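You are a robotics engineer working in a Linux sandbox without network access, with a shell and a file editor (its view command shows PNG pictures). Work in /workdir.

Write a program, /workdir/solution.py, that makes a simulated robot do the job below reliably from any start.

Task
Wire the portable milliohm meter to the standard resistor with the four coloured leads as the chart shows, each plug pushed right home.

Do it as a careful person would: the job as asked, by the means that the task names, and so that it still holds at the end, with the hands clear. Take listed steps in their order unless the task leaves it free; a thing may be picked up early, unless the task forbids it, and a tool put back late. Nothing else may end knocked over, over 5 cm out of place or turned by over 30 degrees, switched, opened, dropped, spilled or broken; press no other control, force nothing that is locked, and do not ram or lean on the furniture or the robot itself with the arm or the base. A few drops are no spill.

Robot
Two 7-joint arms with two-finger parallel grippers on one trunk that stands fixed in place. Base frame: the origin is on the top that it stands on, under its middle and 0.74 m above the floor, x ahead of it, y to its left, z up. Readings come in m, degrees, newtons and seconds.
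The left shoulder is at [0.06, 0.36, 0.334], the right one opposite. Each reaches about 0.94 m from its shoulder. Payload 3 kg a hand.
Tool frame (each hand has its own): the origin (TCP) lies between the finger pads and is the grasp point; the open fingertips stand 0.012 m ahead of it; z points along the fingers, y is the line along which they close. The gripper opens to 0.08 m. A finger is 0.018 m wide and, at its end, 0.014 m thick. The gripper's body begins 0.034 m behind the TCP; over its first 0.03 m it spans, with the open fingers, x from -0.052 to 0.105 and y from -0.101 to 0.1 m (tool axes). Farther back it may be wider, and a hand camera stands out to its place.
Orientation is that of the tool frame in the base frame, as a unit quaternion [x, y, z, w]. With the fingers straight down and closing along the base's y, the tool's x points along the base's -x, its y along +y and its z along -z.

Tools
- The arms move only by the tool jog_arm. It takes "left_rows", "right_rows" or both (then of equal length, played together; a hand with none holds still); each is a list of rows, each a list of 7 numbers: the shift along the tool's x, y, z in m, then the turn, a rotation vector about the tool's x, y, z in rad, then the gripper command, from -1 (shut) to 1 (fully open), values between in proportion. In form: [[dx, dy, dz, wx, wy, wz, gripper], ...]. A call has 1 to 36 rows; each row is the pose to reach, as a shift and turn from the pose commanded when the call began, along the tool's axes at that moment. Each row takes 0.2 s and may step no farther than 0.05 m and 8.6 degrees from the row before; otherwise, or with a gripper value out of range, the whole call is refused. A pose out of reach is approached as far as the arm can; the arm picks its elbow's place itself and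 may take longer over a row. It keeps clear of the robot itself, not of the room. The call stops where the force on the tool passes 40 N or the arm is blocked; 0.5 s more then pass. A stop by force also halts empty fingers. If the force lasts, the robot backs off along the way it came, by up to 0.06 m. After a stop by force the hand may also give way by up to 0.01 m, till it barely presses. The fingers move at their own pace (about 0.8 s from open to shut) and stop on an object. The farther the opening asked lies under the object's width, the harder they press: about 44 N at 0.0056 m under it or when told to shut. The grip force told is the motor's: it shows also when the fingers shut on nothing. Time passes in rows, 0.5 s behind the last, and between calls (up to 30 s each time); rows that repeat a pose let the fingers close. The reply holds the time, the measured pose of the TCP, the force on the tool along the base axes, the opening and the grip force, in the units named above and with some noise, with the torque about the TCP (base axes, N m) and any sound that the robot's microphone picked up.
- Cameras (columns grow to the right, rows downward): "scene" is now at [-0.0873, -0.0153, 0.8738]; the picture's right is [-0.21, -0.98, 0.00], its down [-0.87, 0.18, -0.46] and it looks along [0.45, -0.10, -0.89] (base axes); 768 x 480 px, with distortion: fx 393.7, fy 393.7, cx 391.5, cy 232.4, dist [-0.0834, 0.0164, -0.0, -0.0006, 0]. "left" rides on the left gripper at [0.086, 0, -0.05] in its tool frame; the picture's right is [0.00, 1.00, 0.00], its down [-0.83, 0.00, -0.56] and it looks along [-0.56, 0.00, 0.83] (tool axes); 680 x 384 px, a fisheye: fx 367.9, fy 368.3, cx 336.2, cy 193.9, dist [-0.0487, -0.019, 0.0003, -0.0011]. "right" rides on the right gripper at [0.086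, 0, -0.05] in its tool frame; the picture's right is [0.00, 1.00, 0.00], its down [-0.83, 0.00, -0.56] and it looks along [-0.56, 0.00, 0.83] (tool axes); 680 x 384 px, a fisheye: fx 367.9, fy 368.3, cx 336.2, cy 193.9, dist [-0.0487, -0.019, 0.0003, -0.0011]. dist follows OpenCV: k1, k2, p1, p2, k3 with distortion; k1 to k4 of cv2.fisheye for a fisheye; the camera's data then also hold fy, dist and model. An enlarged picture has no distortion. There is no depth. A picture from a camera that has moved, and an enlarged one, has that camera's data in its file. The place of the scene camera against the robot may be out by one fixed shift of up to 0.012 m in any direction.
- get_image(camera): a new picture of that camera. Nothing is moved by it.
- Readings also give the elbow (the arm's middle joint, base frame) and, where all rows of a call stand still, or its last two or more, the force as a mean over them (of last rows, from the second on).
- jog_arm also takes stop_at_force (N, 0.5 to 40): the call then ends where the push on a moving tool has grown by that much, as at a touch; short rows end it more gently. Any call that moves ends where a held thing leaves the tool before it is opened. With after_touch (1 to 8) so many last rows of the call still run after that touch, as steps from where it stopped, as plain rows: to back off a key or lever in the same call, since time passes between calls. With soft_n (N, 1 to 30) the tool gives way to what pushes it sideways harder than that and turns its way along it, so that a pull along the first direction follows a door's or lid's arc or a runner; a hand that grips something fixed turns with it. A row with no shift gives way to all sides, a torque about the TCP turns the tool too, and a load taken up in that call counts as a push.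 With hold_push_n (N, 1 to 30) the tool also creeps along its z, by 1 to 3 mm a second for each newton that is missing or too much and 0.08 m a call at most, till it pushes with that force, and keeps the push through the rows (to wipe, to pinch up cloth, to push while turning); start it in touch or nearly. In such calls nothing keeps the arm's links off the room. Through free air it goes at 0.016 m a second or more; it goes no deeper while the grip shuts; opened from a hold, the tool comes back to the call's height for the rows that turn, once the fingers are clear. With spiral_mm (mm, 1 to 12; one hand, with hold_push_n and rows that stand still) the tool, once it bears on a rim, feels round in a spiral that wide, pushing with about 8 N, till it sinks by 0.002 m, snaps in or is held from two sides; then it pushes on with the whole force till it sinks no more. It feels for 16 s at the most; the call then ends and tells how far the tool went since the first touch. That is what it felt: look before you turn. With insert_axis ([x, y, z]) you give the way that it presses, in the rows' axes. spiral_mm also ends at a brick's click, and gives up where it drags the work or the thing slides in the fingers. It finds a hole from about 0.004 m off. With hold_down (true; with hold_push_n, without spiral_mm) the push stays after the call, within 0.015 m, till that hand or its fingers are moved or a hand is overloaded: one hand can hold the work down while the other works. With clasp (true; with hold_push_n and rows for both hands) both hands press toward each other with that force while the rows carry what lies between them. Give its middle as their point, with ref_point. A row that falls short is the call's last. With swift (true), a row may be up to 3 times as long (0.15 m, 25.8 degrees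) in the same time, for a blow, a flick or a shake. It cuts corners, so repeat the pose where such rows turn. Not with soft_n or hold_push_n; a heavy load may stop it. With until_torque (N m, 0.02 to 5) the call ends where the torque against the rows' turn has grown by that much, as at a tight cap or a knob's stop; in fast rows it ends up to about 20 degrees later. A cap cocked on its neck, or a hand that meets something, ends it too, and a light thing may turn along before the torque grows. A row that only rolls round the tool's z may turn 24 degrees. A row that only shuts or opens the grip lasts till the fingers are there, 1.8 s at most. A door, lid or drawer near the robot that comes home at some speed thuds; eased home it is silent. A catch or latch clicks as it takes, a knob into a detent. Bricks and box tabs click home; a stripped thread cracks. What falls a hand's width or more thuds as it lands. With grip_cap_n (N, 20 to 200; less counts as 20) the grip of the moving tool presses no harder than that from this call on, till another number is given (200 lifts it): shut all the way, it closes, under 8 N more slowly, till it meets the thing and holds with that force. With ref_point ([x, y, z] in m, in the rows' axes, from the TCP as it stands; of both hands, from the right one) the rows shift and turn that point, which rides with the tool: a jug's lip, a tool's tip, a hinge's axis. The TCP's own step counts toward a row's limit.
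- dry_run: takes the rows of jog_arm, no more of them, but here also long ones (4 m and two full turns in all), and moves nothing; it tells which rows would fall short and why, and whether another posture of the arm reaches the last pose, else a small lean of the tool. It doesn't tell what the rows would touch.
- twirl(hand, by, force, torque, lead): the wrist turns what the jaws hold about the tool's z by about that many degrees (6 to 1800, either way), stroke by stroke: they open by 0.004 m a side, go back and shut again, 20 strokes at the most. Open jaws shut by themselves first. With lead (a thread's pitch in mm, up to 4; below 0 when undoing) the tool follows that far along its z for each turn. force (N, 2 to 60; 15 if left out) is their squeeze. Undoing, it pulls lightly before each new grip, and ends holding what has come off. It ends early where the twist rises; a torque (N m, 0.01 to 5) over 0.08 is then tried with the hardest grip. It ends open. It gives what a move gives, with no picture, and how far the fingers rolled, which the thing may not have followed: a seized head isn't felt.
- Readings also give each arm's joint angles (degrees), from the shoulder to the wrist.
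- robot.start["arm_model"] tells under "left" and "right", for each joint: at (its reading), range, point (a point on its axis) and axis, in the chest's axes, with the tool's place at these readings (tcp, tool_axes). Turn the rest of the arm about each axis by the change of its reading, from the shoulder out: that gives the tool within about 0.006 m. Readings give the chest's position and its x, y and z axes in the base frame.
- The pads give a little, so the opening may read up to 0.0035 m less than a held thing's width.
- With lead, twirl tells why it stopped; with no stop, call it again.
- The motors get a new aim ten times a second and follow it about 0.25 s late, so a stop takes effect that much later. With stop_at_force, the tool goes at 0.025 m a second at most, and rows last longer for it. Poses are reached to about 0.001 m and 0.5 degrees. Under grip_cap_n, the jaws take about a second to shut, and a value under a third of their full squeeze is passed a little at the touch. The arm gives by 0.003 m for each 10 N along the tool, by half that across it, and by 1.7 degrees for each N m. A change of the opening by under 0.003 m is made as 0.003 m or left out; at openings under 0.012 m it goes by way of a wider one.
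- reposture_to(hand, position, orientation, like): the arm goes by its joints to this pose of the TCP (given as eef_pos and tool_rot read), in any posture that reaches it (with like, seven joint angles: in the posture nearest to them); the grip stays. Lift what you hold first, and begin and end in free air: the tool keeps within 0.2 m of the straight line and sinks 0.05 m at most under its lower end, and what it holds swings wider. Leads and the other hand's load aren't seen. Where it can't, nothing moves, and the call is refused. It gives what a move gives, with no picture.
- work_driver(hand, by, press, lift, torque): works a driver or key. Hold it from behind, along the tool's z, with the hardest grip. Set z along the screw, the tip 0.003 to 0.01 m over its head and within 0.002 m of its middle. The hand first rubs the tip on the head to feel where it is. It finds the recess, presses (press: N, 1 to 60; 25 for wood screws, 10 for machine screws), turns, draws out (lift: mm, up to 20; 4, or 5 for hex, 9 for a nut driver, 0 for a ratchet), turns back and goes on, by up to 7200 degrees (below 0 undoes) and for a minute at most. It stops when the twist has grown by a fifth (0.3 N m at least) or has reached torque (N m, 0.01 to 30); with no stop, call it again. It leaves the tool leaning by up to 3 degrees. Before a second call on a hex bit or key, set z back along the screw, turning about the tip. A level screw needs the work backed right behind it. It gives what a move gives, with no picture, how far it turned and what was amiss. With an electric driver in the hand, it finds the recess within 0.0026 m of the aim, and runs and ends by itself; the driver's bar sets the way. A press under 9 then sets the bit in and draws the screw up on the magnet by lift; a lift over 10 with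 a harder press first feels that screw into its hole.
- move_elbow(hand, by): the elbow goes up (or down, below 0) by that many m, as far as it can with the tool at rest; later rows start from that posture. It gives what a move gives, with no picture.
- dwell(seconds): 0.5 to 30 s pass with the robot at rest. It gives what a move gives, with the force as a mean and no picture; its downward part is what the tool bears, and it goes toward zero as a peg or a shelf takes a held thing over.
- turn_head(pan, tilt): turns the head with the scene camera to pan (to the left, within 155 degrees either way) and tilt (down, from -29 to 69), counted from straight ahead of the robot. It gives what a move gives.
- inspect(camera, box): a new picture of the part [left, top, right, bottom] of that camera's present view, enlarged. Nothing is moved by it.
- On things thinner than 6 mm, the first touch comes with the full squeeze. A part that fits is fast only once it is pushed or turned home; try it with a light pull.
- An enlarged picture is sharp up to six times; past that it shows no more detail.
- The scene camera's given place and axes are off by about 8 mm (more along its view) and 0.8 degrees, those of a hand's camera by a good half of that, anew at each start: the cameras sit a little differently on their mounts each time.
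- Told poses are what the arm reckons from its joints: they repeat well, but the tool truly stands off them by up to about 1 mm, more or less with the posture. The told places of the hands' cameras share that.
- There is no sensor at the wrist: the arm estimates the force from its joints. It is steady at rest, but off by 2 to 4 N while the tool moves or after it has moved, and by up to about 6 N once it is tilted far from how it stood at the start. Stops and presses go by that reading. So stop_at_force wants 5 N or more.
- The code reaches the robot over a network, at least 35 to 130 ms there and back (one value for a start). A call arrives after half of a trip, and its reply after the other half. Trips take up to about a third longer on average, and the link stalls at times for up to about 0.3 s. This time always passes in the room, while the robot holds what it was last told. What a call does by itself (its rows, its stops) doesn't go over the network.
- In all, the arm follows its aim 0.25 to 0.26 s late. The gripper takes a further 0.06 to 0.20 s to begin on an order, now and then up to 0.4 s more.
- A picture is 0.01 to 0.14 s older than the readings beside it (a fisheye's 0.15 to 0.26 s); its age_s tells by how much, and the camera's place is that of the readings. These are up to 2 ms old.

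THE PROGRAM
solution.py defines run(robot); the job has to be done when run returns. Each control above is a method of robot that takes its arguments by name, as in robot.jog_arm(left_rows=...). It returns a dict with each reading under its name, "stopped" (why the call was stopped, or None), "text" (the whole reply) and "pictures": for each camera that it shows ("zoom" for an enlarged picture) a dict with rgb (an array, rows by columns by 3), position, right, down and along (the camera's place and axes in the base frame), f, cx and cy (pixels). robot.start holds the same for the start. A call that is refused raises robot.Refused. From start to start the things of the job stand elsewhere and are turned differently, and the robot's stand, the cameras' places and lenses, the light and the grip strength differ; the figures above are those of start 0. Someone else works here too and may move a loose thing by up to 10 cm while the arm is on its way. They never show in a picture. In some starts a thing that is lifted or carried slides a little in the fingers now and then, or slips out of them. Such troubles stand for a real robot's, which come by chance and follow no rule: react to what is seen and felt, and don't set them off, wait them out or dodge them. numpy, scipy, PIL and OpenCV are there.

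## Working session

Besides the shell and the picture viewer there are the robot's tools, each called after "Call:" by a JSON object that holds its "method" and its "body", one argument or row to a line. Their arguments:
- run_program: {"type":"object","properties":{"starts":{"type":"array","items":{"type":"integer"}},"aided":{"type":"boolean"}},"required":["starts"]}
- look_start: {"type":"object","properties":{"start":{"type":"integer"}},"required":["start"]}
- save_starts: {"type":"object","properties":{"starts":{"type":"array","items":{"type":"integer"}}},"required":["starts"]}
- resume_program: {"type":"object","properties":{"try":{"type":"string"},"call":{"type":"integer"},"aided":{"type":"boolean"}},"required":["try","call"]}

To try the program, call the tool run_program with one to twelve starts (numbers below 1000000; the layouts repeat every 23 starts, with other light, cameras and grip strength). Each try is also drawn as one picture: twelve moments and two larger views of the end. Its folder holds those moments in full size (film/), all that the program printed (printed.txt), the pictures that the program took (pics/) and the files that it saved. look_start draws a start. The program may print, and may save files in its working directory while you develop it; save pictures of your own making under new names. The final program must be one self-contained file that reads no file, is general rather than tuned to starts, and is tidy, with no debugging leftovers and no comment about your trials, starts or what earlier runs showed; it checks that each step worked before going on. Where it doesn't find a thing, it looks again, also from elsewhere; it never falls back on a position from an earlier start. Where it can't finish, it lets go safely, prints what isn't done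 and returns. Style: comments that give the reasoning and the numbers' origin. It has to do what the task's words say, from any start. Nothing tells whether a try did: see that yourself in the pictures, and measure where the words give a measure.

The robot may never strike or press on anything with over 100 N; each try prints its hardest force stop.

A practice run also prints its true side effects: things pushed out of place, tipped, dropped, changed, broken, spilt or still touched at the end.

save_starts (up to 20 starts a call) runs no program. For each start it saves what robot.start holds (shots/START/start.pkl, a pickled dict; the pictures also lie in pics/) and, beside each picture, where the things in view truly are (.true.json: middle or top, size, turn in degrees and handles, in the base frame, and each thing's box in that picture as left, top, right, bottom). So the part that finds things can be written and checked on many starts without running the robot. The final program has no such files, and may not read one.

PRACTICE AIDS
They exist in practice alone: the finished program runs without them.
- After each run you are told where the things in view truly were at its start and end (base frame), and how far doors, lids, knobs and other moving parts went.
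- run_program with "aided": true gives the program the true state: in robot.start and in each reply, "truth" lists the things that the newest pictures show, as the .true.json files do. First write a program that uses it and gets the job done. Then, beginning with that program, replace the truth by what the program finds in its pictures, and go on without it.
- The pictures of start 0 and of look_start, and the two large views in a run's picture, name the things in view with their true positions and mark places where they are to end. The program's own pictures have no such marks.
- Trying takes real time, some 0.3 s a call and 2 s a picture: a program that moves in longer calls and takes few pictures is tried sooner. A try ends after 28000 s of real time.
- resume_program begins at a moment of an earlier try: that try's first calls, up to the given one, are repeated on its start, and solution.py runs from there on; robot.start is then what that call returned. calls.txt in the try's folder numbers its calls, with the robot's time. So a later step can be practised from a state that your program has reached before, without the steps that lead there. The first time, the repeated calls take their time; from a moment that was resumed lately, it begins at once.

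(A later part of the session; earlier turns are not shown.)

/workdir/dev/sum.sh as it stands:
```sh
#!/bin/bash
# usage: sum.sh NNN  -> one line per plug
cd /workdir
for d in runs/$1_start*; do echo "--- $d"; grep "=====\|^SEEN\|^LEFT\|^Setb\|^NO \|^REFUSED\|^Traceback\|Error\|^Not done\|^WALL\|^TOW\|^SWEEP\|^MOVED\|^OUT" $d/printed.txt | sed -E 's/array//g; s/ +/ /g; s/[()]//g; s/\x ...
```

View /workdir/runs/013_start21/film.png

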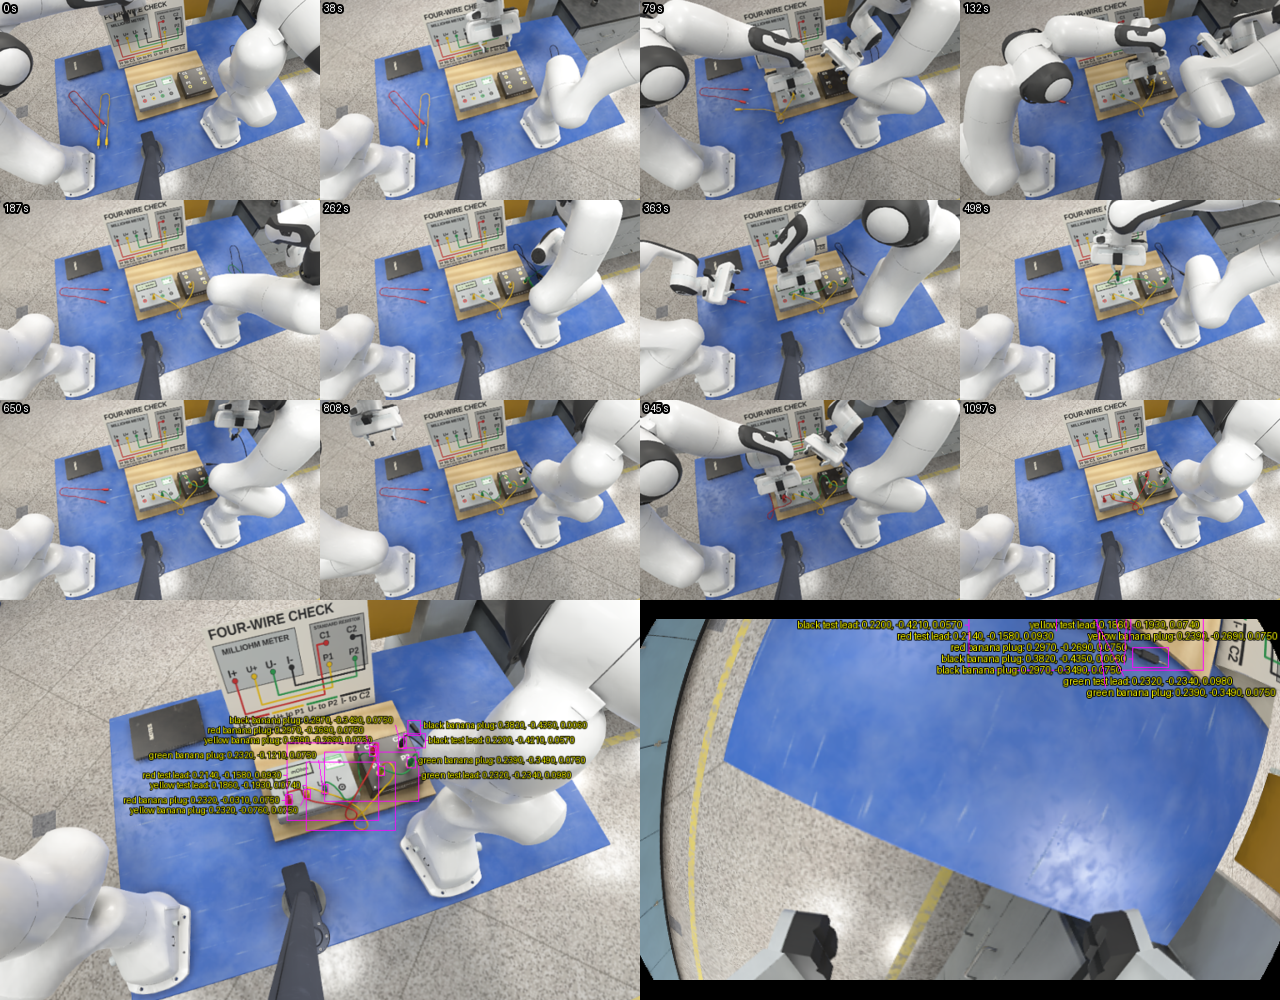

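```bash
cd /workdir && bash dev/sum.sh 013 330 | grep -v "^$" | cut -c1-330
```

```text
--- runs/013_start0
 yellow U+ left;SEEN 43 s45 [1.1 15.5] own [[0.1, -0.6]] acr 3;LEFT [-0. 0.1 9.5];
 yellow P1 left;SEEN 32 s52 [1. 16.1] own [[-0.7, -0.9]] acr 5;LEFT [0.3 0.2 11.2];
 green P2 right;SEEN 48 s53 [1.8 16.2] own [[-0.7, 0.5]] acr 2;LEFT [-0. -0.1 9.6];
 green U- right;SEEN 44 s57 [1.7 17.1] own [[-0.7, -0.]] acr 3;LEFT [-0.7 0. 10.7];SWEEP I- 2 [0.3144 -0.0178 0.0814 -89.9708 0.] [0.2324 -0.0178 0.0814 -89.9708 0.];SWEEP I- 2 [0.2504 -0.0178 0.0814 -89.9708 0.] [0.3324 -0.0177 0.0814 -89.9708 0.];SWEEP I- 2 [0.3144 -0.0178 0.0814 -89.9708 0.] [0.2324 -0.0178 0.0814 -89.9708 0.
 black C2 right;SEEN 40 s46 [-0.1 14.6] own [[-0.3, 0.6]] acr 1;LEFT [0.1 -0.2 12.1];SWEEP I- 2 [0.3144 -0.0178 0.0814 -89.9708 0.] [0.2324 -0.0178 0.0814 -89.9708 0.];SWEEP I- 2 [0.2504 -0.0178 0.0814 -89.9708 0.] [0.3324 -0.0177 0.0814 -89.9708 0.];SWEEP I- 2 [0.3144 -0.0178 0.0814 -89.9708 0.] [0.2324 -0.0178 0.0814 -89.9708 
 black I- right;SEEN 43 s47 [4.4 14.1] own [[-1. , 0.4]] acr 1;LEFT [-0.4 -0.4 9.4];
 red I+ left;SEEN 40 s51 [-0.1 15.2] own [] acr 1;LEFT [-0. -0.3 9.7];TOW Plug 8.3 [0.282 0.308 0.006] left 25.0 43.0;
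 red C1 left;SEEN 45 s53 [1.4 13.9] own [[-0.3, -0.5]] acr 0;LEFT [1.1 0.5 11.3];WALL 1548 SIM 681.3;
--- runs/013_start10
 yellow U+ left;SEEN 41 s52 [-1.3 15.8] own [[0.6, -0.5]] acr 3;LEFT [-0.3 0.5 10.9];NO SNAP [0.6 -0. 1.8];TOW Plug 5.6 [0.333 0.392 0.006] left 180.0 25.0;
 yellow P1 left;SEEN 44 s54 [1.2 13.9] own [[0.6, -0.8]] acr 5;LEFT [-0.3 0.1 9.8];TOW Cord 15.6 [0.346 -0.512 0.006] right 0.0 0.0;Setback: something is in the way at the green lead;
 green P2 right;SEEN 40 s37 [-3.1 16.3] own [[-2.3, 0.1]] acr 3;SEEN 40 s46 [-3.3 15.8] own [[-1.4, 0.2]] acr 2;LEFT [0.4 0.1 10.4];TOW Plug 6.5 [0.378 -0.322 0.006] right 0.0 0.0;
 green U- right;SEEN 40 s54 [0.1 15.7] own [[-2.2, 0.9]] acr 3;LEFT [0.3 -0.1 9.8];TOW Cord 18.2 [0.423 -0.672 0.006] right 0.0 0.0;Setback: the fingers did not close on the black lead alone;TOW Cord 18.5 [0.449 -0.716 0.006] right 0.0 0.0;Setback: the fingers did not close on the black lead alone;
 black C2 right;SEEN 40 s44 [1.8 16.7] own [[-2.9, -0.1]] acr 1;LEFT [0.2 -0.1 10.2];TOW Plug 4.9 [0.366 -0.403 0.006] right 0.0 0.0;
 black I- right;SEEN 41 s50 [0. 16.1] own [[-2.1, 0.9]] acr 2;LEFT [0. -0.3 9.];
 red I+ left;SEEN 41 s48 [-2.1 15.] own [[1.1, -0.4]] acr 1;LEFT [-0.1 -0.4 15.7];SEEN 41 s48 [-1.6 15.1] own [[1.6, 0.2]] acr 1;LEFT [0.2 -0.7 10.5];TOW Plug 7.4 [0.289 0.319 0.006] left 180.0 50.0;
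 red C1 left;SEEN 40 s56 [-0.7 12.7] own [[0.6, -0.8]] acr 0;LEFT [0.4 -0.1 16.3];SEEN 40 s55 [-0.5 12.4] own [[1.4, -0.7]] acr 0;LEFT [0. -0.2 16.6];SEEN 40 s56 [-0.7 12.7] own [[0.5, -0.7]] acr 0;LEFT [-0. -0.3 16.3];SEEN 40 s56 [-0.5 12.6] own [[1. , -1.1]] acr 0;LEFT [0.3 -0.5 16.3];SEEN 40 s55 [-0.4 12.5] own [[0.6, -0.9]] 
--- runs/013_start13
 yellow U+ left;SEEN 40 s45 [0.1 14.9] own [[0.6, 0.2]] acr 3;LEFT [-0.4 0.3 10.7];Setback: the fingers did not close on the yellow lead alone;
 yellow P1 left;SEEN 41 s55 [-0.4 16.6] own [[-0.2, 0.5]] acr 5;LEFT [0.1 0.3 10.6];
 green P2 right;SEEN 41 s52 [1.7 14.9] own [[-0.7, -1.4]] acr 2;LEFT [0.8 -0.3 16.3];SEEN 40 s51 [2.2 15.3] own [[-1.2, -2.1]] acr 2;LEFT [0.4 1. 10.9];
 green U- right;SEEN 39 s53 [1.2 14.6] own [[0.1, -1.7]] acr 3;LEFT [0.2 0.9 14.7];SEEN 39 s54 [1. 15.3] own [[-0.4, -2.4]] acr 3;LEFT [0.3 0.4 10.5];
 black C2 right;SEEN 49 s45 [2.3 15.7] own [[-0.8, -1.6]] acr 1;LEFT [0.3 1.5 10.9];
 black I- right;SEEN 48 s52 [0.9 13.3] own [[1.5, -2.1]] acr 1;LEFT [0.8 1. 12.];
 red I+ left;SEEN 41 s45 [0.6 15.3] own [[1.1, -0.]] acr 1;LEFT [-0.1 0.3 10.3];NO SNAP [0.8 -0.2 1.9];NO SNAP [-0.8 0.2 -0.6];Setback: the plug does not go home in socket I+;Setback: the fingers did not close on the red lead alone;
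 red I+ left;SEEN 44 s43 [1.3 15.5] own [] acr 1;LEFT [0.1 -0. 11.8];Setback: something is in the way at the red lead;Setback: the fingers did not close on the red lead alone;Setback: something is in the way at the red lead;Setback: the fingers did not close on the red lead alone;TOW Plug 12.4 [0.486 0.319 0.006] left 0.0 0.0;Se
--- runs/013_start17
 yellow U+ left;SEEN 40 s52 [0.3 16.2] own [[0.3, -0.]] acr 3;LEFT [-0.1 0. 9.6];TOW Plug 6.8 [0.315 0.422 0.006] left 180.0 43.0;
 yellow P1 left;SEEN 45 s50 [-0.2 13.9] own [[0.2, -0.1]] acr 4;LEFT [0. 0.4 15.4];SEEN 45 s53 [0.2 14.3] own [[0.2, 0.8]] acr 5;LEFT [0.2 -1.6 10.5];
 green P2 right;SEEN 41 s49 [-0.8 13.3] own [[-0.9, 0.2]] acr 2;LEFT [0.1 -0.1 10.9];NO SNAP [0.3 0. 2.7];
 green U- right;SEEN 45 s47 [-0.9 14.6] own [[-0.7, -0.6]] acr 3;LEFT [0.2 0.3 11.3];
 black C2 right;SEEN 41 s45 [-1. 14.7] own [[-0.6, -0.1]] acr 1;LEFT [0.2 0.8 14.6];SEEN 41 s45 [-1. 14.5] own [[-1.4, -0.4]] acr 1;LEFT [0.1 -0.5 11.3];
 black I- right;SEEN 49 s53 [1.5 16.] own [[-0.7, -0.1]] acr 1;LEFT [0.4 0.1 10.1];
 red I+ left;SEEN 41 s52 [-0.9 16.5] own [[1.1, 0.1]] acr 2;LEFT [-0.3 0.6 9.6];TOW Plug 6.0 [0.278 0.358 0.006] left 180.0 50.0;
 red C1 left;SEEN 46 s54 [1.3 14.2] own [[0.8, 0.5]] acr 0;LEFT [0.8 0.2 10.7];WALL 1202 SIM 557.2;
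--- runs/013_start19
 yellow U+ left;SEEN 41 s52 [0.2 14.6] own [[-0.4, -0.6]] acr 3;LEFT [-0.2 -0.3 9.8];Setback: the fingers did not close on the yellow lead alone;
 yellow P1 left;SEEN 49 s52 [1.1 13.8] own [[-0.8, -0.4]] acr 5;LEFT [-0.2 -0.3 11.1];
 green P2 right;SEEN 40 s52 [1.1 15.6] own [[0.1, -0.5]] acr 2;LEFT [0.2 0.8 10.9];Setback: the fingers did not close on the green lead alone;
 green U- right;SEEN 40 s55 [-0.8 18.3] own [[0.6, -0.3]] acr 3;LEFT [0.2 -0.3 10.3];REFUSED reposture_to survey it found no way there; nothing moved {hand: left, position: [0.5032812515093851, -0.18948073811810734, 0.3009087067778578], like: [42.18087449715691, 0.0, 0.0, 135.0, 0.0, 80.0, 42.18087449715691], orientation: [0.0, 
 red I+ left;SEEN 41 s46 [-1.2 13.3] own [[-0.3, -0.9]] acr 1;LEFT [-0.1 0.3 11.5];
 red C1 left;SEEN 44 s52 [0.4 13.1] own [[-0.4, -0.8]] acr 2;LEFT [0.1 0.1 10.];Setback: the left arm fell short of its goal;Not done: the black lead does not join I- and C2.;WALL 1311 SIM 761.6;
--- runs/013_start2
 yellow U+ left;SEEN 41 s52 [-0. 15.8] own [[-0.5, -1.6]] acr 3;LEFT [-0.2 0.6 9.8];
 yellow P1 left;SEEN 47 s49 [0.7 13.7] own [[-1.6, -1.1]] acr 5;LEFT [-0. 0.3 14.1];SEEN 47 s49 [0.7 13.1] own [[-0.2, -1.3]] acr 5;LEFT [0.2 -0.4 10.8];
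 green P2 right;SEEN 40 s51 [-0.7 15.5] own [[-0.8, 0.3]] acr 2;LEFT [-0.2 -0.1 10.5];TOW Plug 6.6 [0.305 -0.499 0.006] right 180.0 25.0;
 green U- right;SEEN 42 s53 [-0.6 16.3] own [[-0.6, -0.3]] acr 3;LEFT [-0.5 0.3 9.8];
 black C2 right;SEEN 41 s45 [-0.3 15.9] own [[-0.3, 0.1]] acr 0;LEFT [0.2 0.1 10.6];
 black I- right;SEEN 48 s51 [1.4 15.9] own [[-0.5, 0.3]] acr 1;LEFT [-0.3 0. 10.6];
 red I+ left;SEEN 40 s51 [-0. 16.] own [[0. , -1.8]] acr 0;LEFT [0.9 0.2 19.8];SEEN 40 s52 [-0.1 15.9] own [] acr 0;SEEN 40 s49 [-1.2 15.6] own [[-0.4, -2.4]] acr 1;LEFT [-0.8 -0.4 9.];TOW Plug 8.7 [0.242 0.353 0.006] left 168.0 50.0;
 red C1 left;SEEN 46 s52 [0.8 13.7] own [[-0.2, -1.2]] acr 0;LEFT [-0.7 -0.2 15.7];SEEN 46 s53 [1.1 13.3] own [[0.9, -0.7]] acr 0;LEFT [0.7 -0.4 10.9];WALL 1252 SIM 580.5;
--- runs/013_start21
 yellow U+ left;SEEN 40 s55 [-1.5 15.3] own [[-0.4, -0.4]] acr 3;LEFT [0.1 -0.2 10.1];
 yellow P1 left;SEEN 44 s52 [0.4 13.8] own [[-1., 1.]] acr 5;LEFT [0.2 -0.9 10.];
 green P2 right;Setback: the right arm stopped in row 4 right hand: the held thing left the tool; the commanded pose is now the measured one;
 green P2 right;SEEN 45 s38 [2.1 14.2] own [[2.3, 1.]] acr 2;SEEN 45 s51 [2.2 14.5] own [[2.7, 1.]] acr 2;LEFT [-0.3 -0.4 10.8];
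 green U- right;SEEN 45 s51 [-1.2 13.9] own [[3.6, -0.6]] acr 3;LEFT [-0.5 -0.6 14.8];SEEN 44 s50 [-1.1 13.5] own [[3.1, -1.1]] acr 3;LEFT [0.2 -0.1 16.5];SEEN 44 s49 [-0.9 13.5] own [[3. , -1.1]] acr 3;LEFT [0.2 -0.3 17.7];SEEN 48 s51 [0.6 14.1] own [[2.8, -0.9]] acr 3;LEFT [0.1 -0.1 15.9];SEEN 48 s52 [0.7 14.1] own [[2.6, -0.4
 green U- right;SEEN 42 s57 [1.4 15.8] own [[1.6, -2.6]] acr 2;LEFT [0.1 -0.6 10.5];NO SNAP [1. -0.1 2.];NO SNAP [0.8 0.4 -0.7];Setback: the plug does not go home in socket U-;Setback: the fingers did not close on the green lead alone;
 green U- right;SEEN 29 s23 [-3.5 18.1] own [[1.4, -0.9]] acr 3;SEEN 30 s19 [-3.6 18.2] own [[3.3, -1.3]] acr 3;Setback: the green plug or socket U- cannot be seen;
 green U- right;SEEN 34 s49 [3.9 13.2] own [[1.4, -1.]] acr 3;LEFT [0.4 0.2 10.9];TOW Plug 9.0 [0.288 -0.496 0.006] right 12.0 25.0;Setback: something is in the way at the black lead;
 black C2 right;SEEN 50 s45 [2.8 13.8] own [[2.9, 1.8]] acr 1;LEFT [0.3 -0.4 10.7];REFUSED reposture_to survey it found no way there; nothing moved {hand: left, position: [0.5032812515093851, -0.1891619939254809, 0.3009087067778578], like: [42.17471296588913, 0.0, 0.0, 135.0, 0.0, 80.0, 42.17471296588913], orientation: [0.0, 0.8
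 red I+ left;Setback: the left arm stopped in row 5 left hand: the held thing left the tool; the commanded pose is now the measured one;
 red I+ left;SEEN 46 s50 [-1.2 12.8] own [[1.2, -1.4]] acr 1;LEFT [0.4 -0.1 17.6];SEEN 46 s50 [-1.3 13.1] own [[-0.5, -1.6]] acr 2;LEFT [0.2 -0.4 18.4];SEEN 46 s51 [-1.7 13.1] own [[0.5, -1.2]] acr 1;LEFT [0.3 -0.3 9.6];REFUSED reposture_to survey it found no way there; nothing moved {hand: left, position: [0.5032812515093851, -
 red C1 left;SEEN 46 s53 [2.7 12.3] own [[-0.4, 1.4]] acr 0;LEFT [1.2 -0.3 10.1];Setback: the left arm fell short of its goal;Not done: the black lead does not join I- and C2.;WALL 3965 SIM 1096.7;
--- runs/013_start3
 yellow U+ left;SEEN 40 s50 [0.1 14.7] own [[-0.2, -0.1]] acr 3;LEFT [-0.3 -0.5 10.6];TOW Plug 5.2 [0.334 0.423 0.006] left 180.0 25.0;Setback: the fingers did not close on the yellow lead alone;
 yellow P1 left;SEEN 48 s49 [3.4 13.2] own [[0.9, -0.4]] acr 5;LEFT [0.5 0.1 14.2];SEEN 48 s48 [3.3 13.2] own [[1.3, -0.8]] acr 5;LEFT [-0.1 -0.3 10.3];
 green P2 right;SEEN 44 s52 [-0.4 15.5] own [[0.3, -0.4]] acr 2;LEFT [-0.7 0.2 9.4];
 green U- right;SEEN 43 s52 [-0.1 15.4] own [[-0.6, -0.3]] acr 3;LEFT [-0.7 0.1 10.5];NO SNAP [0.5 1.2 3.];
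 black C2 right;SEEN 43 s42 [-0.2 16.7] own [[0.9, -0.3]] acr 1;LEFT [-0.6 0.1 9.9];
 black I- right;SEEN 50 s50 [1. 16.8] own [[0.4, -0.4]] acr 1;LEFT [-0.6 0.2 10.2];
 red I+ left;SEEN 48 s49 [1.4 14.1] own [[0.5, -0.2]] acr 1;LEFT [-0.4 0.3 11.4];TOW Plug 6.2 [0.267 0.339 0.006] left 180.0 50.0;
 red C1 left;SEEN 47 s52 [1.5 13.2] own [[1.1, -0.6]] acr 0;LEFT [1.2 0.3 10.7];WALL 1247 SIM 603.7;
--- runs/013_start4
 yellow U+ left;SEEN 40 s52 [-1.5 13.6] own [[0.2, 0.5]] acr 3;LEFT [0.1 -0.9 11.6];
 yellow P1 left;SEEN 46 s45 [1.5 9.5] own [[0.3, 0.8]] acr 5;LEFT [0.5 -0.7 11.6];
 green P2 right;SEEN 38 s53 [1.2 14.4] own [[-0.3, -0.4]] acr 2;LEFT [-0.3 -0. 14.6];SEEN 38 s52 [1.5 14.7] own [[-0.3, -0.3]] acr 2;LEFT [0.2 0.3 15.8];SEEN 38 s53 [1.8 14.7] own [[-0.7, -0.6]] acr 2;LEFT [0.5 -0.3 15.6];SEEN 38 s53 [1.9 14.] own [[-1.1, -0.]] acr 2;LEFT [-0. -0.5 16.1];SEEN 37 s53 [1.8 14.7] own [[-0.2, -0.3]]
 green U- right;SEEN 46 s55 [2.7 15.5] own [[0.1, -0.4]] acr 3;LEFT [-0.3 0.3 10.4];
 black C2 right;SEEN 41 s49 [1.8 16.3] own [[-0.8, -0.6]] acr 1;LEFT [-0. -0.1 11.];
 black I- right;SEEN 48 s56 [4.9 16.4] own [[-0.1, -0.3]] acr 1;LEFT [0.6 0.1 11.];
 red I+ left;SEEN 41 s48 [0.8 15.8] own [] acr 0;SEEN 40 s54 [0.5 15.7] own [[2.1, 1.]] acr 0;LEFT [0.7 -1. 14.4];SEEN 41 s52 [1. 15.4] own [[0.4, 1.7]] acr 0;LEFT [0.8 -0.4 16.1];SEEN 41 s53 [1.1 15.5] own [[1. , 1.1]] acr 0;LEFT [0.8 0.2 15.2];SEEN 41 s52 [1.1 15.4] own [[1.3, 0.9]] acr 0;LEFT [0.4 -0.6 15.8];SEEN 41 s53 [1. 1
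 red C1 left;SEEN 43 s56 [0.5 13.3] own [[1.4, 0.8]] acr 0;LEFT [0.9 -0.1 15.];SEEN 43 s55 [0.5 12.9] own [[1.2, 1.4]] acr 0;LEFT [0.6 -0.3 16.];SEEN 43 s55 [0.5 12.7] own [[1.5, 1.6]] acr 0;LEFT [1.2 -0.6 11.];Setback: the left arm fell short of its goal;WALL 1347 SIM 571.0;
--- runs/013_start5
TOW Plug 11.4 [0.121 0.185 0.006] left -25.0 50.0;
 yellow U+ left;SEEN 42 s51 [-0.6 13.9] own [[-0.2, -0.2]] acr 3;LEFT [0.4 0.2 10.8];REFUSED reposture_to survey it found no way there; nothing moved {hand: left, position: [0.5032812515093851, -0.1902024261248941, 0.3009087067778578], like: [42.22865926369394, 0.0, 0.0, 135.0, 0.0, 80.0, 42.22865926369394], orientation: [0.0, 0
 yellow P1 left;SEEN 47 s53 [2.3 15.1] own [[0.1, 0.2]] acr 5;LEFT [0.4 -0.2 10.4];
 green P2 right;SEEN 44 s50 [1.1 14.8] own [[-1.2, -0.1]] acr 2;LEFT [0.3 0.4 9.3];
 green U- right;SEEN 47 s49 [1.5 14.4] own [[-1.1, -0.3]] acr 3;LEFT [0.2 0.7 10.7];REFUSED reposture_to survey it found no way there; nothing moved {hand: left, position: [0.5032812515093851, -0.1902024261248941, 0.3009087067778578], like: [42.22865926369394, 0.0, 0.0, 135.0, 0.0, 80.0, 42.22865926369394], orientation: [0.0, 0.
 red I+ left;SEEN 48 s53 [1.9 19.4] own [[0.9, 0.3]] acr 2;LEFT [-0.1 -0.3 10.1];TOW Plug 4.4 [0.289 0.122 0.006] left 0.0 0.0;
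 red C1 left;SEEN 50 s54 [2. 15.1] own [[-0. , 0.1]] acr 2;LEFT [0.3 0.2 11.];Not done: the black lead does not join I- and C2.;WALL 1375 SIM 833.9;
--- runs/013_start7
 yellow U+ left;SEEN 41 s53 [-1.3 14.3] own [[2.2, -0.1]] acr 3;LEFT [-0.5 0.1 10.6];
 yellow P1 left;SEEN 46 s39 [4.1 10.5] own [[0.1, 0.7]] acr 4;SEEN 46 s43 [3.9 10.1] own [[0.2, 0.4]] acr 4;LEFT [-0.1 0.4 14.6];SEEN 46 s38 [3.9 10.3] own [[-0.2, 0.3]] acr 4;SEEN 46 s42 [4.1 10.7] own [[1.6, 1.4]] acr 4;LEFT [-0.5 -1.4 11.3];
 green P2 right;SEEN 40 s52 [0.1 13.] own [[1.7, 0.5]] acr 2;LEFT [0.3 0.3 9.];Setback: something is in the way at the green lead;
 green U- right;SEEN 48 s53 [-0.5 15.1] own [[3.9, -1.5]] acr 3;LEFT [0.4 -0.2 11.];
 black C2 right;SEEN 42 s45 [2.6 14.1] own [[2.2, 0.8]] acr 1;LEFT [0.4 0. 10.1];
 black I- right;SEEN 48 s46 [-0.1 12.8] own [[2.8, -1.2]] acr 2;LEFT [-0. 0.1 10.1];TOW Plug 10.3 [0.088 0.188 0.006] left -25.0 50.0;
 red I+ left;SEEN 41 s53 [-2.5 13.5] own [[2.5, -0.1]] acr 1;LEFT [-0. 0.6 11.4];
 red C1 left;SEEN 50 s54 [3.2 13.7] own [[0.7, 0.2]] acr 0;LEFT [-0.1 0.2 10.2];WALL 1245 SIM 566.9;
--- runs/013_start9
 yellow U+ left;SEEN 44 s52 [-0.4 14.4] own [[-1.9, -0.9]] acr 3;LEFT [-0.6 0.2 9.8];TOW Plug 9.0 [0.235 0.36 0.006] left -25.0 50.0;
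 yellow P1 left;SEEN 44 s54 [0.9 14.3] own [[-1.7, -1.]] acr 5;LEFT [-0.4 -0.2 10.8];
 green P2 right;SEEN 45 s53 [0. 15.] own [[-0. , -0.6]] acr 2;LEFT [-0.1 0.3 10.7];
 green U- right;SEEN 48 s56 [0.6 13.6] own [[0.1, -0.2]] acr 3;LEFT [-0.2 0.1 10.9];
 black C2 right;SEEN 44 s49 [0.4 14.1] own [[0.3, -0.4]] acr 1;LEFT [0.3 0.2 10.2];
 black I- right;SEEN 51 s55 [1.8 15.4] own [[0.7, 0.1]] acr 1;LEFT [-0. 0.1 17.4];SEEN 56 s55 [3.7 15.7] own [[-0.2, 1.]] acr 1;LEFT [0.4 0.4 15.6];SEEN 56 s55 [3.9 15.6] own [[0.5, 0.]] acr 1;LEFT [0.2 0.7 10.6];
 red I+ left;SEEN 42 s53 [0.1 15.1] own [[-0.9, -1.3]] acr 2;LEFT [-0.1 0.1 10.3];TOW Plug 6.9 [0.281 0.199 0.006] left -25.0 25.0;
 red C1 left;SEEN 44 s51 [2.1 13.7] own [[-1.4, -1.2]] acr 0;LEFT [0.9 0.6 10.4];WALL 1299 SIM 594.8;
```

```bash
cd /workdir && ls runs/013_start0/ | grep -E "check_kit.png" | tr '\n' ' '; cat dev/mont.py; cat dev/lib.py
```

```text
x026_left_check_kit.png x027_left_check_kit.png x063_left_check_kit.png x064_left_check_kit.png x101_left_check_kit.png x102_left_check_kit.png x146_right_check_kit.png x147_right_check_kit.png x184_right_check_kit.png x185_right_check_kit.png x187_right_check_kit.png x188_right_check_kit.png x198_right_check_kit.png x199_right_check_kit.png x201_right_check_kit.png x202_right_check_kit.png x212_right_check_kit.png x213_right_check_kit.png x215_right_check_kit.png x216_right_check_kit.png x261_right_check_kit.png x262_right_check_kit.png x264_right_check_kit.png x265_right_check_kit.png x275_right_check_kit.png x276_right_check_kit.png x278_right_check_kit.png x279_right_check_kit.png x289_right_check_kit.png x290_right_check_kit.png x292_right_check_kit.png x293_right_check_kit.png x339_left_check_kit.png x340_left_check_kit.png x376_left_check_kit.png x377_left_check_kit.png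 x432_left_check_kit.png x433_left_check_kit.png import sys,cv2,numpy as np
def mont(files,out,cols=2,scale=1.0,labels=None):
    ims=[cv2.imread(f) if isinstance(f,str) else f for f in files]
    ims=[cv2.resize(i,None,fx=scale,fy=scale,interpolation=cv2.INTER_AREA if scale<1 else cv2.INTER_CUBIC) for i in ims]
    h=max(i.shape[0] for i in ims);w=max(i.shape[1] for i in ims)
    rows=(len(ims)+cols-1)//cols
    M=np.zeros((rows*h,cols*w,3),np.uint8)
    for k,i in enumerate(ims):
        r,c=divmod(k,cols)
        M[r*h:r*h+i.shape[0],c*w:c*w+i.shape[1]]=i
        l=labels[k] if labels else (files[k][-40:] if isinstance(files[k],str) else str(k))
        cv2.putText(M,l,(c*w+3,r*h+14),0,0.45,(0,255,255),1)
    cv2.imwrite(out,M)
if __name__=='__main__':
    mont(sys.argv[4:],sys.argv[1],int(sys.argv[2]),float(sys.argv[3]))
import glob,pickle,time,sys,os
for f in sorted(glob.glob('/workdir/src/[0-9]*.py')): exec(compile(open(f).read(),f,'exec'))
np.set_printoptions(precision=4,suppress=True,linewidth=200)
def load(f): return pickle.load(open(f,'rb'))
from mont import mont
def true_plugs(truth):
    out=[]
    for t in truth:
        if 'banana' in t['name']:
            a=heading(t['yaw']-90.0); out.append((t['name'].split()[0],np.array(t['centre'])-0.008*a,a,t))
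    return out
def loadx(f):
    f=f[:-4]; d=load(f+'.pkl'); d['pic']['rgb']=cv2.imread(f+'.png')[:,:,::-1].copy(); d['view']=View(d['pic'],d['mount']); return d
def tplugs(truth, colour=None):
    out = []
    for t in truth or []:
        if 'banana' in t['name'] and (colour is None or t['name'].startswith(colour)):
            tl = np.radians(t['tilt']); a = heading(t['yaw'] - 90.0) * np.sin(tl) - UP * np.cos(tl)
            p = Plug(t['name'].split()[0], np.array(t['centre']) - 0.008 * a, level_axes(a), 1.0); p.t = t; out.append(p)
    return out
```

```bash
cd /workdir/runs/013_start0 && python3 ../../dev/mont.py /tmp/m.png 3 0.62 x184_right_check_kit.png x187_right_check_kit.png x201_right_check_kit.png x215_right_check_kit.png x264_right_check_kit.png x292_right_check_kit.png x339_left_check_kit.png x432_left_check_kit.png x33[0-8]_left_connect.png; python3 -c "
import cv2;print(cv2.imread('/tmp/m.png').shape)"
```

```text
(1266, 1266, 3)
```

View /tmp/m.png

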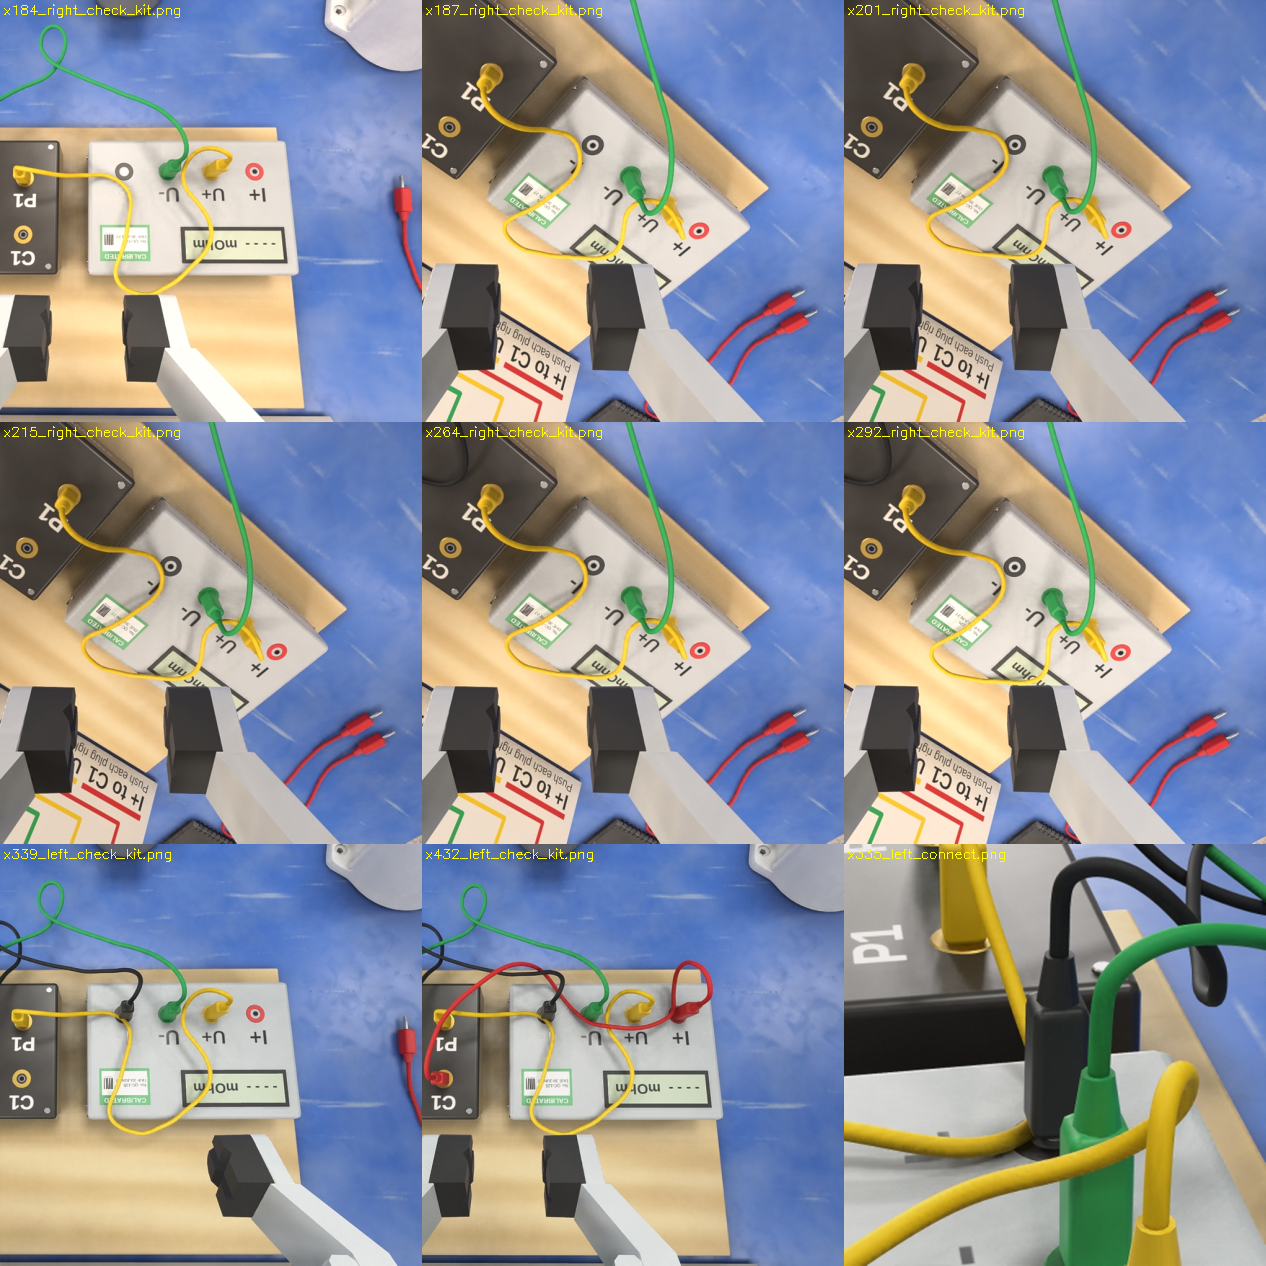

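```bash
cd /workdir && awk '/===== red I\+/{f=1} f{print; n++} n>62{exit}' runs/013_start13/printed.txt | cut -c1-250 | grep -v "^#.*insp"
```

```text
===== red I+ left
#314 connect/jog_ t=444.7 w=951 l 16  [0.5143, 0.3776, 0.3128] F [-0.5, -0.3, 0.2] w 0.0109 q [7, -14, -8, 136, -7, 59, -64] 
#315 connect/jog_ t=448.5 w=965 l 16  [0.3609, 0.3011, 0.2103] F [0.9, 0.5, 0.6] w 0.0112 q [26, -7, -23, 146, 11, 79, -164] 
#316 connect/jog_ t=450.2 w=972 l 5  [0.2894, 0.1215, 0.1651] F [1.1, 0.0, 0.4] w 0.0112 q [39, -7, -8, 155, 39, 60, -148] 
#317 connect/repo t=452.7 w=979 r 0  [0.3853, -0.0618, 0.2899] F [-1.4, -1.4, -1.9] w 0.0221 q [-28, 14, 42, 140, 74, 97, 32] 
#318 connect/jog_ t=454.2 w=981 r 2  [0.3852, -0.0634, 0.2094] F [-1.6, -0.6, -3.4] w 0.0799 q [-24, 28, 37, 136, 68, 89, 25] 
#319 enter/jog_ t=455.0 w=984 l 1  [0.2905, 0.1218, 0.1636] F [1.1, -0.4, 0.1] w 0.0112 q [39, -6, -8, 155, 39, 60, -148] 
      T [0.283, 0.117, 0.144] -150 1 | [0.331, 0.322, 0.008] -130 90
      T [0.283, 0.117, 0.144] -150 1 | [0.331, 0.322, 0.008] -130 90
      T [0.283, 0.117, 0.144] -150 1 | [0.331, 0.322, 0.008] -130 90
SEEN 41 s45 [ 0.6 15.3] own [array([ 1.1, -0. ])] acr 1
#323 enter/jog_ t=457.4 w=996 l 7  [0.2915, 0.1167, 0.1168] F [1.3, 0.2, 1.5] w 0.0112 q [41, 8, -5, 145, 26, 64, -164] 
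      T [0.282, 0.117, 0.097] -179 0 | [0.33, 0.322, 0.008] -130 90
      T [0.282, 0.117, 0.097] -179 0 | [0.33, 0.322, 0.008] -130 90
#326 enter/jog_ t=460.0 w=1012 l 9 {'stop_at_force': 6.0} [0.2914, 0.1169, 0.1054] F [-0.8, -0.6, 5.5] w 0.0112 q [41, 10, -5, 145, 26, 62, -164] 
LEFT [-0.1  0.3 10.3]
#327 push_home/jog_ t=461.9 w=1023 l 7 {'stop_at_force': 12.0} [0.2915, 0.1167, 0.0983] F [-1.6, -0.2, 3.1] w 0.0112 q [44, 11, -8, 145, 27, 62, -165] ["stopped in row 7 (left hand): the force on the tool changed by as much as was asked; the commande
#328 press/jog_ t=463.7 w=1034 l 6 {'hold_push_n': 30.0} [0.2923, 0.1163, 0.0965] F [-5.1, 4.0, 29.7] w 0.0112 q [44, 12, -8, 144, 27, 63, -165] 
#329 press/jog_ t=465.5 w=1046 l 6 {'hold_push_n': 30.0} [0.2924, 0.1162, 0.0965] F [-4.8, 3.7, 29.5] w 0.0109 q [44, 12, -8, 144, 27, 63, -165] 
#330 press/jog_ t=466.3 w=1052 l 1  [0.2923, 0.1164, 0.0967] F [-1.1, 2.3, 12.6] w 0.0109 q [44, 12, -8, 144, 27, 62, -166] 
#331 push_home/jog_ t=467.9 w=1062 l 2  [0.2923, 0.1164, 0.097] F [-0.7, -0.4, 2.2] w 0.0201 q [44, 12, -8, 144, 27, 62, -166] 
NO SNAP [ 0.8 -0.2  1.9]
#332 push_home/jog_ t=468.6 w=1066 l 1  [0.2903, 0.1177, 0.0946] F [0.5, -0.5, 1.5] w 0.0201 q [44, 11, -8, 146, 28, 60, -166] 
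#333 push_home/jog_ t=470.0 w=1074 l 2  [0.2905, 0.1175, 0.0949] F [1.3, -2.0, 1.9] w 0.0112 q [44, 11, -8, 146, 28, 60, -165] 
#334 press/jog_ t=471.8 w=1086 l 6 {'hold_push_n': 30.0} [0.2909, 0.1168, 0.0944] F [-5.1, 1.4, 29.1] w 0.0112 q [44, 12, -8, 145, 28, 61, -166] 
#335 press/jog_ t=473.6 w=1097 l 6 {'hold_push_n': 30.0} [0.2909, 0.1167, 0.0944] F [-5.1, 1.1, 28.9] w 0.0112 q [44, 12, -8, 145, 28, 61, -166] 
#336 press/jog_ t=474.5 w=1103 l 1  [0.2908, 0.1168, 0.0944] F [-0.9, 0.6, 13.0] w 0.0112 q [44, 11, -8, 146, 28, 60, -166] 
#337 push_home/jog_ t=476.1 w=1112 l 2  [0.2907, 0.1168, 0.0945] F [0.6, -0.8, 1.9] w 0.0201 q [44, 11, -8, 146, 28, 60, -165] 
NO SNAP [-0.8  0.2 -0.6]
#338 push_home/jog_ t=476.9 w=1116 l 1  [0.2909, 0.118, 0.0946] F [-0.4, -1.0, 2.2] w 0.0201 q [44, 11, -8, 145, 28, 61, -166] 
#339 push_home/jog_ t=478.2 w=1124 l 2  [0.291, 0.1176, 0.0947] F [0.1, -3.2, 2.7] w 0.0112 q [44, 11, -8, 145, 28, 61, -166] 
#340 press/jog_ t=480.0 w=1136 l 6 {'hold_push_n': 30.0} [0.2915, 0.117, 0.0942] F [-6.4, 1.2, 29.5] w 0.0112 q [44, 12, -8, 145, 28, 62, -166] 
#341 press/jog_ t=481.8 w=1147 l 6 {'hold_push_n': 30.0} [0.2916, 0.117, 0.0941] F [-7.1, -0.5, 30.2] w 0.0112 q [44, 12, -8, 145, 28, 62, -166] 
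#342 press/jog_ t=482.6 w=1152 l 1  [0.2915, 0.117, 0.0942] F [-3.0, -3.3, 12.2] w 0.0112 q [44, 12, -7, 145, 28, 61, -166] 
Setback: the plug does not go home in socket I+
#343 lift/jog_ t=484.2 w=1162 l 5  [0.2911, 0.1178, 0.1167] F [1.1, 0.1, -0.1] w 0.0112 q [43, 8, -8, 146, 26, 64, -164] 
#344 lift/jog_ t=486.0 w=1171 l 6  [0.2901, 0.1177, 0.2801] F [0.2, 0.7, -0.1] w 0.0112 q [42, -13, -7, 141, 20, 86, -152] 
#345 lift/jog_ t=487.6 w=1176 r 5  [0.3849, -0.0637, 0.2342] F [-0.8, -1.8, -2.1] w 0.0799 q [-25, 24, 39, 138, 70, 91, 27] 
#346 lift/jog_ t=488.7 w=1178 r 3  [0.3848, -0.0634, 0.2807] F [-0.4, -0.6, -2.3] w 0.0799 q [-27, 15, 41, 139, 74, 96, 31] 
#347 rest/repo t=491.2 w=1183 r 0  [0.212, -0.686, 0.334] F [0.9, -0.7, -1.0] w 0.0799 q [-65, -20, 0, 137, 0, 83, 0] 
#348 lay_down/jog_ t=495.2 w=1197 l 16  [0.4671, 0.4189, 0.2109] F [0.7, -2.2, 0.7] w 0.0112 q [-13, -11, 18, 156, -72, 48, -46] 
#348 lay_down/dry_ t=495.2 w=1197 every row is in reach
#349 lay_down/jog_ t=496.9 w=1203 l 5  [0.3868, 0.4063, 0.0384] F [-0.2, -0.4, 1.7] w 0.0112 q [-11, 17, 19, 159, -99, 54, -7] 
#350 lay_down/jog_ t=498.2 w=1207 l 4 {'stop_at_force': 6.0} [0.3877, 0.4081, 0.0188] F [-0.6, -0.8, 2.0] w 0.0112 q [-10, 22, 18, 156, -100, 56, -5] 
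#351 let_go/jog_ t=499.4 w=1209 l 2  [0.3877, 0.4081, 0.0187] F [-0.5, -0.9, 1.9] w 0.0221 q [-10, 22, 18, 156, -101, 56, -5] 
#352 let_go/jog_ t=501.2 w=1211 l 6  [0.4574, 0.3843, 0.2099] F [0.2, -1.5, 1.4] w 0.0221 q [-8, -12, 21, 157, -66, 51, -46] 
#353 check_kit/repo t=504.2 w=1214 l 0  [0.3842, -0.056, 0.2976] F [2.0, -0.1, 1.2] w 0.0221 q [20, 20, 24, 101, 22, 94, 40] 
      T [0.39, 0.424, 0.008] -102 90 | [0.292, 0.28, 0.006] -4 90
BARE ['I+'] [0.317  0.0497 0.1761]
      T [0.39, 0.424, 0.008] -102 90 | [0.292, 0.28, 0.006] -4 90
BARE ['C1'] [ 0.3174 -0.1607  0.0318]
#356 survey/repo t=506.5 w=1219 l 0  [0.5025, 0.3806, 0.301] F [-0.1, -1.4, 1.6] w 0.0221 q [1, 18, -4, 101, -1, 113, -3] 
#357 survey/jog_ t=507.8 w=1220 l 1  [0.5041, 0.3794, 0.3009] F [0.7, -0.2, 2.3] w 0.0799 q [2, 18, -4, 100, -1, 114, -2] 
#358 survey/get_ t=507.8 w=1221 x358_left_survey
      T [0.39, 0.424, 0.008] -102 90 | [0.292, 0.28, 0.006] -4 90
#359 survey/jog_ t=509.0 w=1222 l 3  [0.3982, 0.4496, 0.3218] F [2.2, -1.0, 2.0] w 0.0799 q [-3, -6, -7, 127, -8, 101, -8] 
```

```bash
cd /workdir && sed -n '/^#272 /,/^#305 /p' runs/013_start21/printed.txt | cut -c1-250 | grep -v "^#.*insp"
```

```text
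#272 enter/jog_ t=366.0 w=902 r 9 {'stop_at_force': 6.0} [0.242, -0.1225, 0.1063] F [1.7, -1.7, -0.6] w 0.0112 q [49, 5, -9, 152, 30, 60, -164] ["stopped in row 9 (right hand): the force on the tool changed by as much as was asked; the commanded pose
LEFT [ 0.1 -0.6 10.5]
#273 push_home/jog_ t=367.7 w=910 r 7 {'stop_at_force': 12.0} [0.2425, -0.1221, 0.1006] F [2.3, -1.3, 0.7] w 0.0112 q [49, 6, -9, 152, 30, 60, -165] ["stopped in row 6 (right hand): the force on the tool changed by as much as was asked; the commanded
#274 press/jog_ t=369.5 w=918 r 6 {'hold_push_n': 30.0} [0.2431, -0.1218, 0.0976] F [-1.4, -6.2, 27.0] w 0.0112 q [49, 7, -9, 152, 31, 60, -166] 
#275 press/jog_ t=371.2 w=923 r 6 {'hold_push_n': 30.0} [0.2432, -0.1218, 0.0976] F [-2.2, -6.4, 31.0] w 0.0112 q [49, 7, -9, 152, 31, 60, -166] 
#276 press/jog_ t=371.9 w=926 r 1  [0.2429, -0.1218, 0.0977] F [1.5, -3.0, 9.2] w 0.0112 q [49, 7, -9, 152, 31, 60, -166] 
#277 push_home/jog_ t=373.5 w=934 r 2  [0.2429, -0.122, 0.0978] F [2.0, -1.2, 0.9] w 0.0202 q [49, 7, -9, 152, 31, 59, -166] 
NO SNAP [ 1.  -0.1  2. ]
#278 push_home/jog_ t=374.2 w=938 r 1  [0.2421, -0.1198, 0.0957] F [2.8, -2.8, 0.6] w 0.0198 q [49, 7, -8, 153, 31, 58, -164] 
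#279 push_home/jog_ t=375.4 w=942 r 2  [0.2419, -0.1213, 0.0956] F [2.9, -7.3, 1.0] w 0.0114 q [49, 7, -8, 153, 31, 58, -164] 
#280 press/jog_ t=377.1 w=949 r 6 {'hold_push_n': 30.0} [0.2428, -0.1211, 0.0948] F [-0.2, -12.4, 29.7] w 0.0114 q [49, 7, -8, 152, 30, 58, -164] 
#281 press/jog_ t=378.9 w=954 r 6 {'hold_push_n': 30.0} [0.2428, -0.121, 0.0948] F [-0.1, -12.0, 29.4] w 0.0114 q [49, 7, -8, 152, 30, 58, -164] 
#282 press/jog_ t=379.6 w=958 r 1  [0.2426, -0.1212, 0.0949] F [2.2, -11.0, 13.2] w 0.0114 q [49, 7, -8, 153, 31, 58, -165] 
#283 push_home/jog_ t=381.6 w=966 r 2  [0.2427, -0.1215, 0.0951] F [3.1, -1.1, 0.5] w 0.0203 q [49, 7, -8, 153, 31, 58, -165] 
NO SNAP [ 0.8  0.4 -0.7]
#284 push_home/jog_ t=382.3 w=970 r 1  [0.2419, -0.1189, 0.0946] F [3.3, -4.2, -0.4] w 0.0198 q [49, 7, -8, 153, 31, 57, -165] 
#285 push_home/jog_ t=383.5 w=976 r 2  [0.2418, -0.1207, 0.0941] F [3.2, -11.6, 1.0] w 0.0115 q [49, 7, -8, 153, 31, 57, -165] 
#286 press/jog_ t=385.2 w=985 r 6 {'hold_push_n': 30.0} [0.243, -0.1206, 0.0918] F [-0.1, -15.1, 24.8] w 0.0115 q [49, 7, -8, 152, 31, 57, -165] 
#287 press/jog_ t=387.0 w=997 r 6 {'hold_push_n': 30.0} [0.2431, -0.1205, 0.0917] F [0.8, -13.7, 30.7] w 0.0115 q [49, 7, -8, 152, 31, 57, -165] 
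#288 press/jog_ t=387.7 w=1002 r 1  [0.2428, -0.1205, 0.0918] F [5.3, -11.4, 8.3] w 0.0115 q [49, 7, -8, 153, 31, 56, -165] 
Setback: the plug does not go home in socket U-
#289 lift/jog_ t=389.3 w=1012 l 5  [0.3327, 0.1533, 0.2172] F [-3.4, -1.6, 0.0] w 0.0795 q [-32, 23, 29, 150, 68, 101, 13] 
#290 lift/jog_ t=390.4 w=1020 l 3  [0.3332, 0.1532, 0.2801] F [-2.0, -1.7, 0.7] w 0.0795 q [-33, 9, 31, 154, 73, 109, 20] 
#291 lift/jog_ t=392.2 w=1034 r 6  [0.2425, -0.1187, 0.1147] F [2.2, -0.5, -1.2] w 0.0114 q [48, 3, -8, 153, 30, 59, -163] 
#292 lift/jog_ t=393.9 w=1042 r 6  [0.2422, -0.1176, 0.2802] F [2.5, -1.1, -1.9] w 0.0114 q [46, -20, -8, 148, 21, 85, -148] 
#293 rest/repo t=396.4 w=1048 l 0  [0.2123, 0.6866, 0.3345] F [0.4, -1.8, 0.0] w 0.0795 q [-63, -20, -2, 137, 0, 83, 0] 
#294 lay_down/jog_ t=400.8 w=1066 r 19  [0.3814, -0.677, 0.2102] F [0.4, -2.5, 0.6] w 0.0114 q [-29, -10, -16, 154, -120, 24, -42] 
#294 lay_down/dry_ t=400.8 w=1066 every row is in reach
#295 lay_down/jog_ t=402.3 w=1072 r 4  [0.3446, -0.6401, 0.038] F [-1.5, -2.4, 1.2] w 0.0114 q [-25, 18, -12, 154, -145, 42, -2] 
#296 lay_down/jog_ t=403.7 w=1079 r 4 {'stop_at_force': 6.0} [0.3456, -0.6413, 0.0193] F [0.5, -1.7, 1.9] w 0.0114 q [-25, 23, -11, 152, -144, 43, 0] 
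#297 let_go/jog_ t=405.0 w=1084 r 2  [0.3457, -0.6412, 0.0192] F [0.5, -1.7, 2.1] w 0.0224 q [-25, 23, -11, 152, -144, 43, 0] 
#298 let_go/jog_ t=407.5 w=1094 r 6  [0.3938, -0.6657, 0.2095] F [-0.5, -2.5, 0.0] w 0.0224 q [-26, -9, -16, 154, -116, 26, -44] 
#299 check_kit/repo t=411.4 w=1097 r 0  [0.3357, -0.2034, 0.2966] F [2.2, -1.1, -1.2] w 0.0224 q [26, -11, -6, 136, 13, 96, 17] 
      T [0.3, -0.576, 0.006] 179 90 | [0.239, -0.349, 0.075] -178 0
BARE ['I+', 'I-', 'U-'] [ 0.2682 -0.0976  0.0038]
      T [0.3, -0.576, 0.006] 179 90 | [0.239, -0.349, 0.075] -178 0
BARE ['C1'] [ 0.2675 -0.3106  0.255 ]
#302 survey/repo t=414.0 w=1103 r 0  [0.5032, -0.6095, 0.3006] F [1.8, -0.8, 1.4] w 0.0224 q [2, 29, -29, 90, -10, 111, -29] 
#303 survey/jog_ t=415.2 w=1104 r 1  [0.5035, -0.6086, 0.3004] F [2.3, -0.7, 0.3] w 0.0795 q [2, 29, -29, 89, -10, 112, -29] 
#304 survey/get_ t=415.2 w=1106 x304_right_survey
      T [0.3, -0.576, 0.006] 179 90 | [0.239, -0.349, 0.075] -178 0
#305 survey/jog_ t=417.2 w=1107 r 3  [0.3985, -0.5399, 0.3221] F [2.6, 0.9, -0.6] w 0.0795 q [8, -3, -28, 122, -14, 100, -17] 
```

```bash
cd /workdir/runs && ls 013_start13/x32[0-5]*.png 013_start21/x26[5-9]*.png 013_start21/x27[01]*.png; python3 ../dev/mont.py /tmp/m.png 4 0.5 013_start13/x32[1245]*.png 013_start21/x26[78]*.png 013_start21/x27[01]*.png 013_start21/x19[89]*.png 013_start21/x21[45]*.png
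```

```text
013_start13/x320_left_take_aim.png
013_start13/x321_right_take_aim.png
013_start13/x322_right_take_aim.png
013_start13/x324_left_enter.png
013_start13/x325_right_enter.png
013_start21/x266_right_take_aim.png
013_start21/x267_left_take_aim.png
013_start21/x268_left_take_aim.png
013_start21/x270_right_enter.png
013_start21/x271_left_enter.png
```

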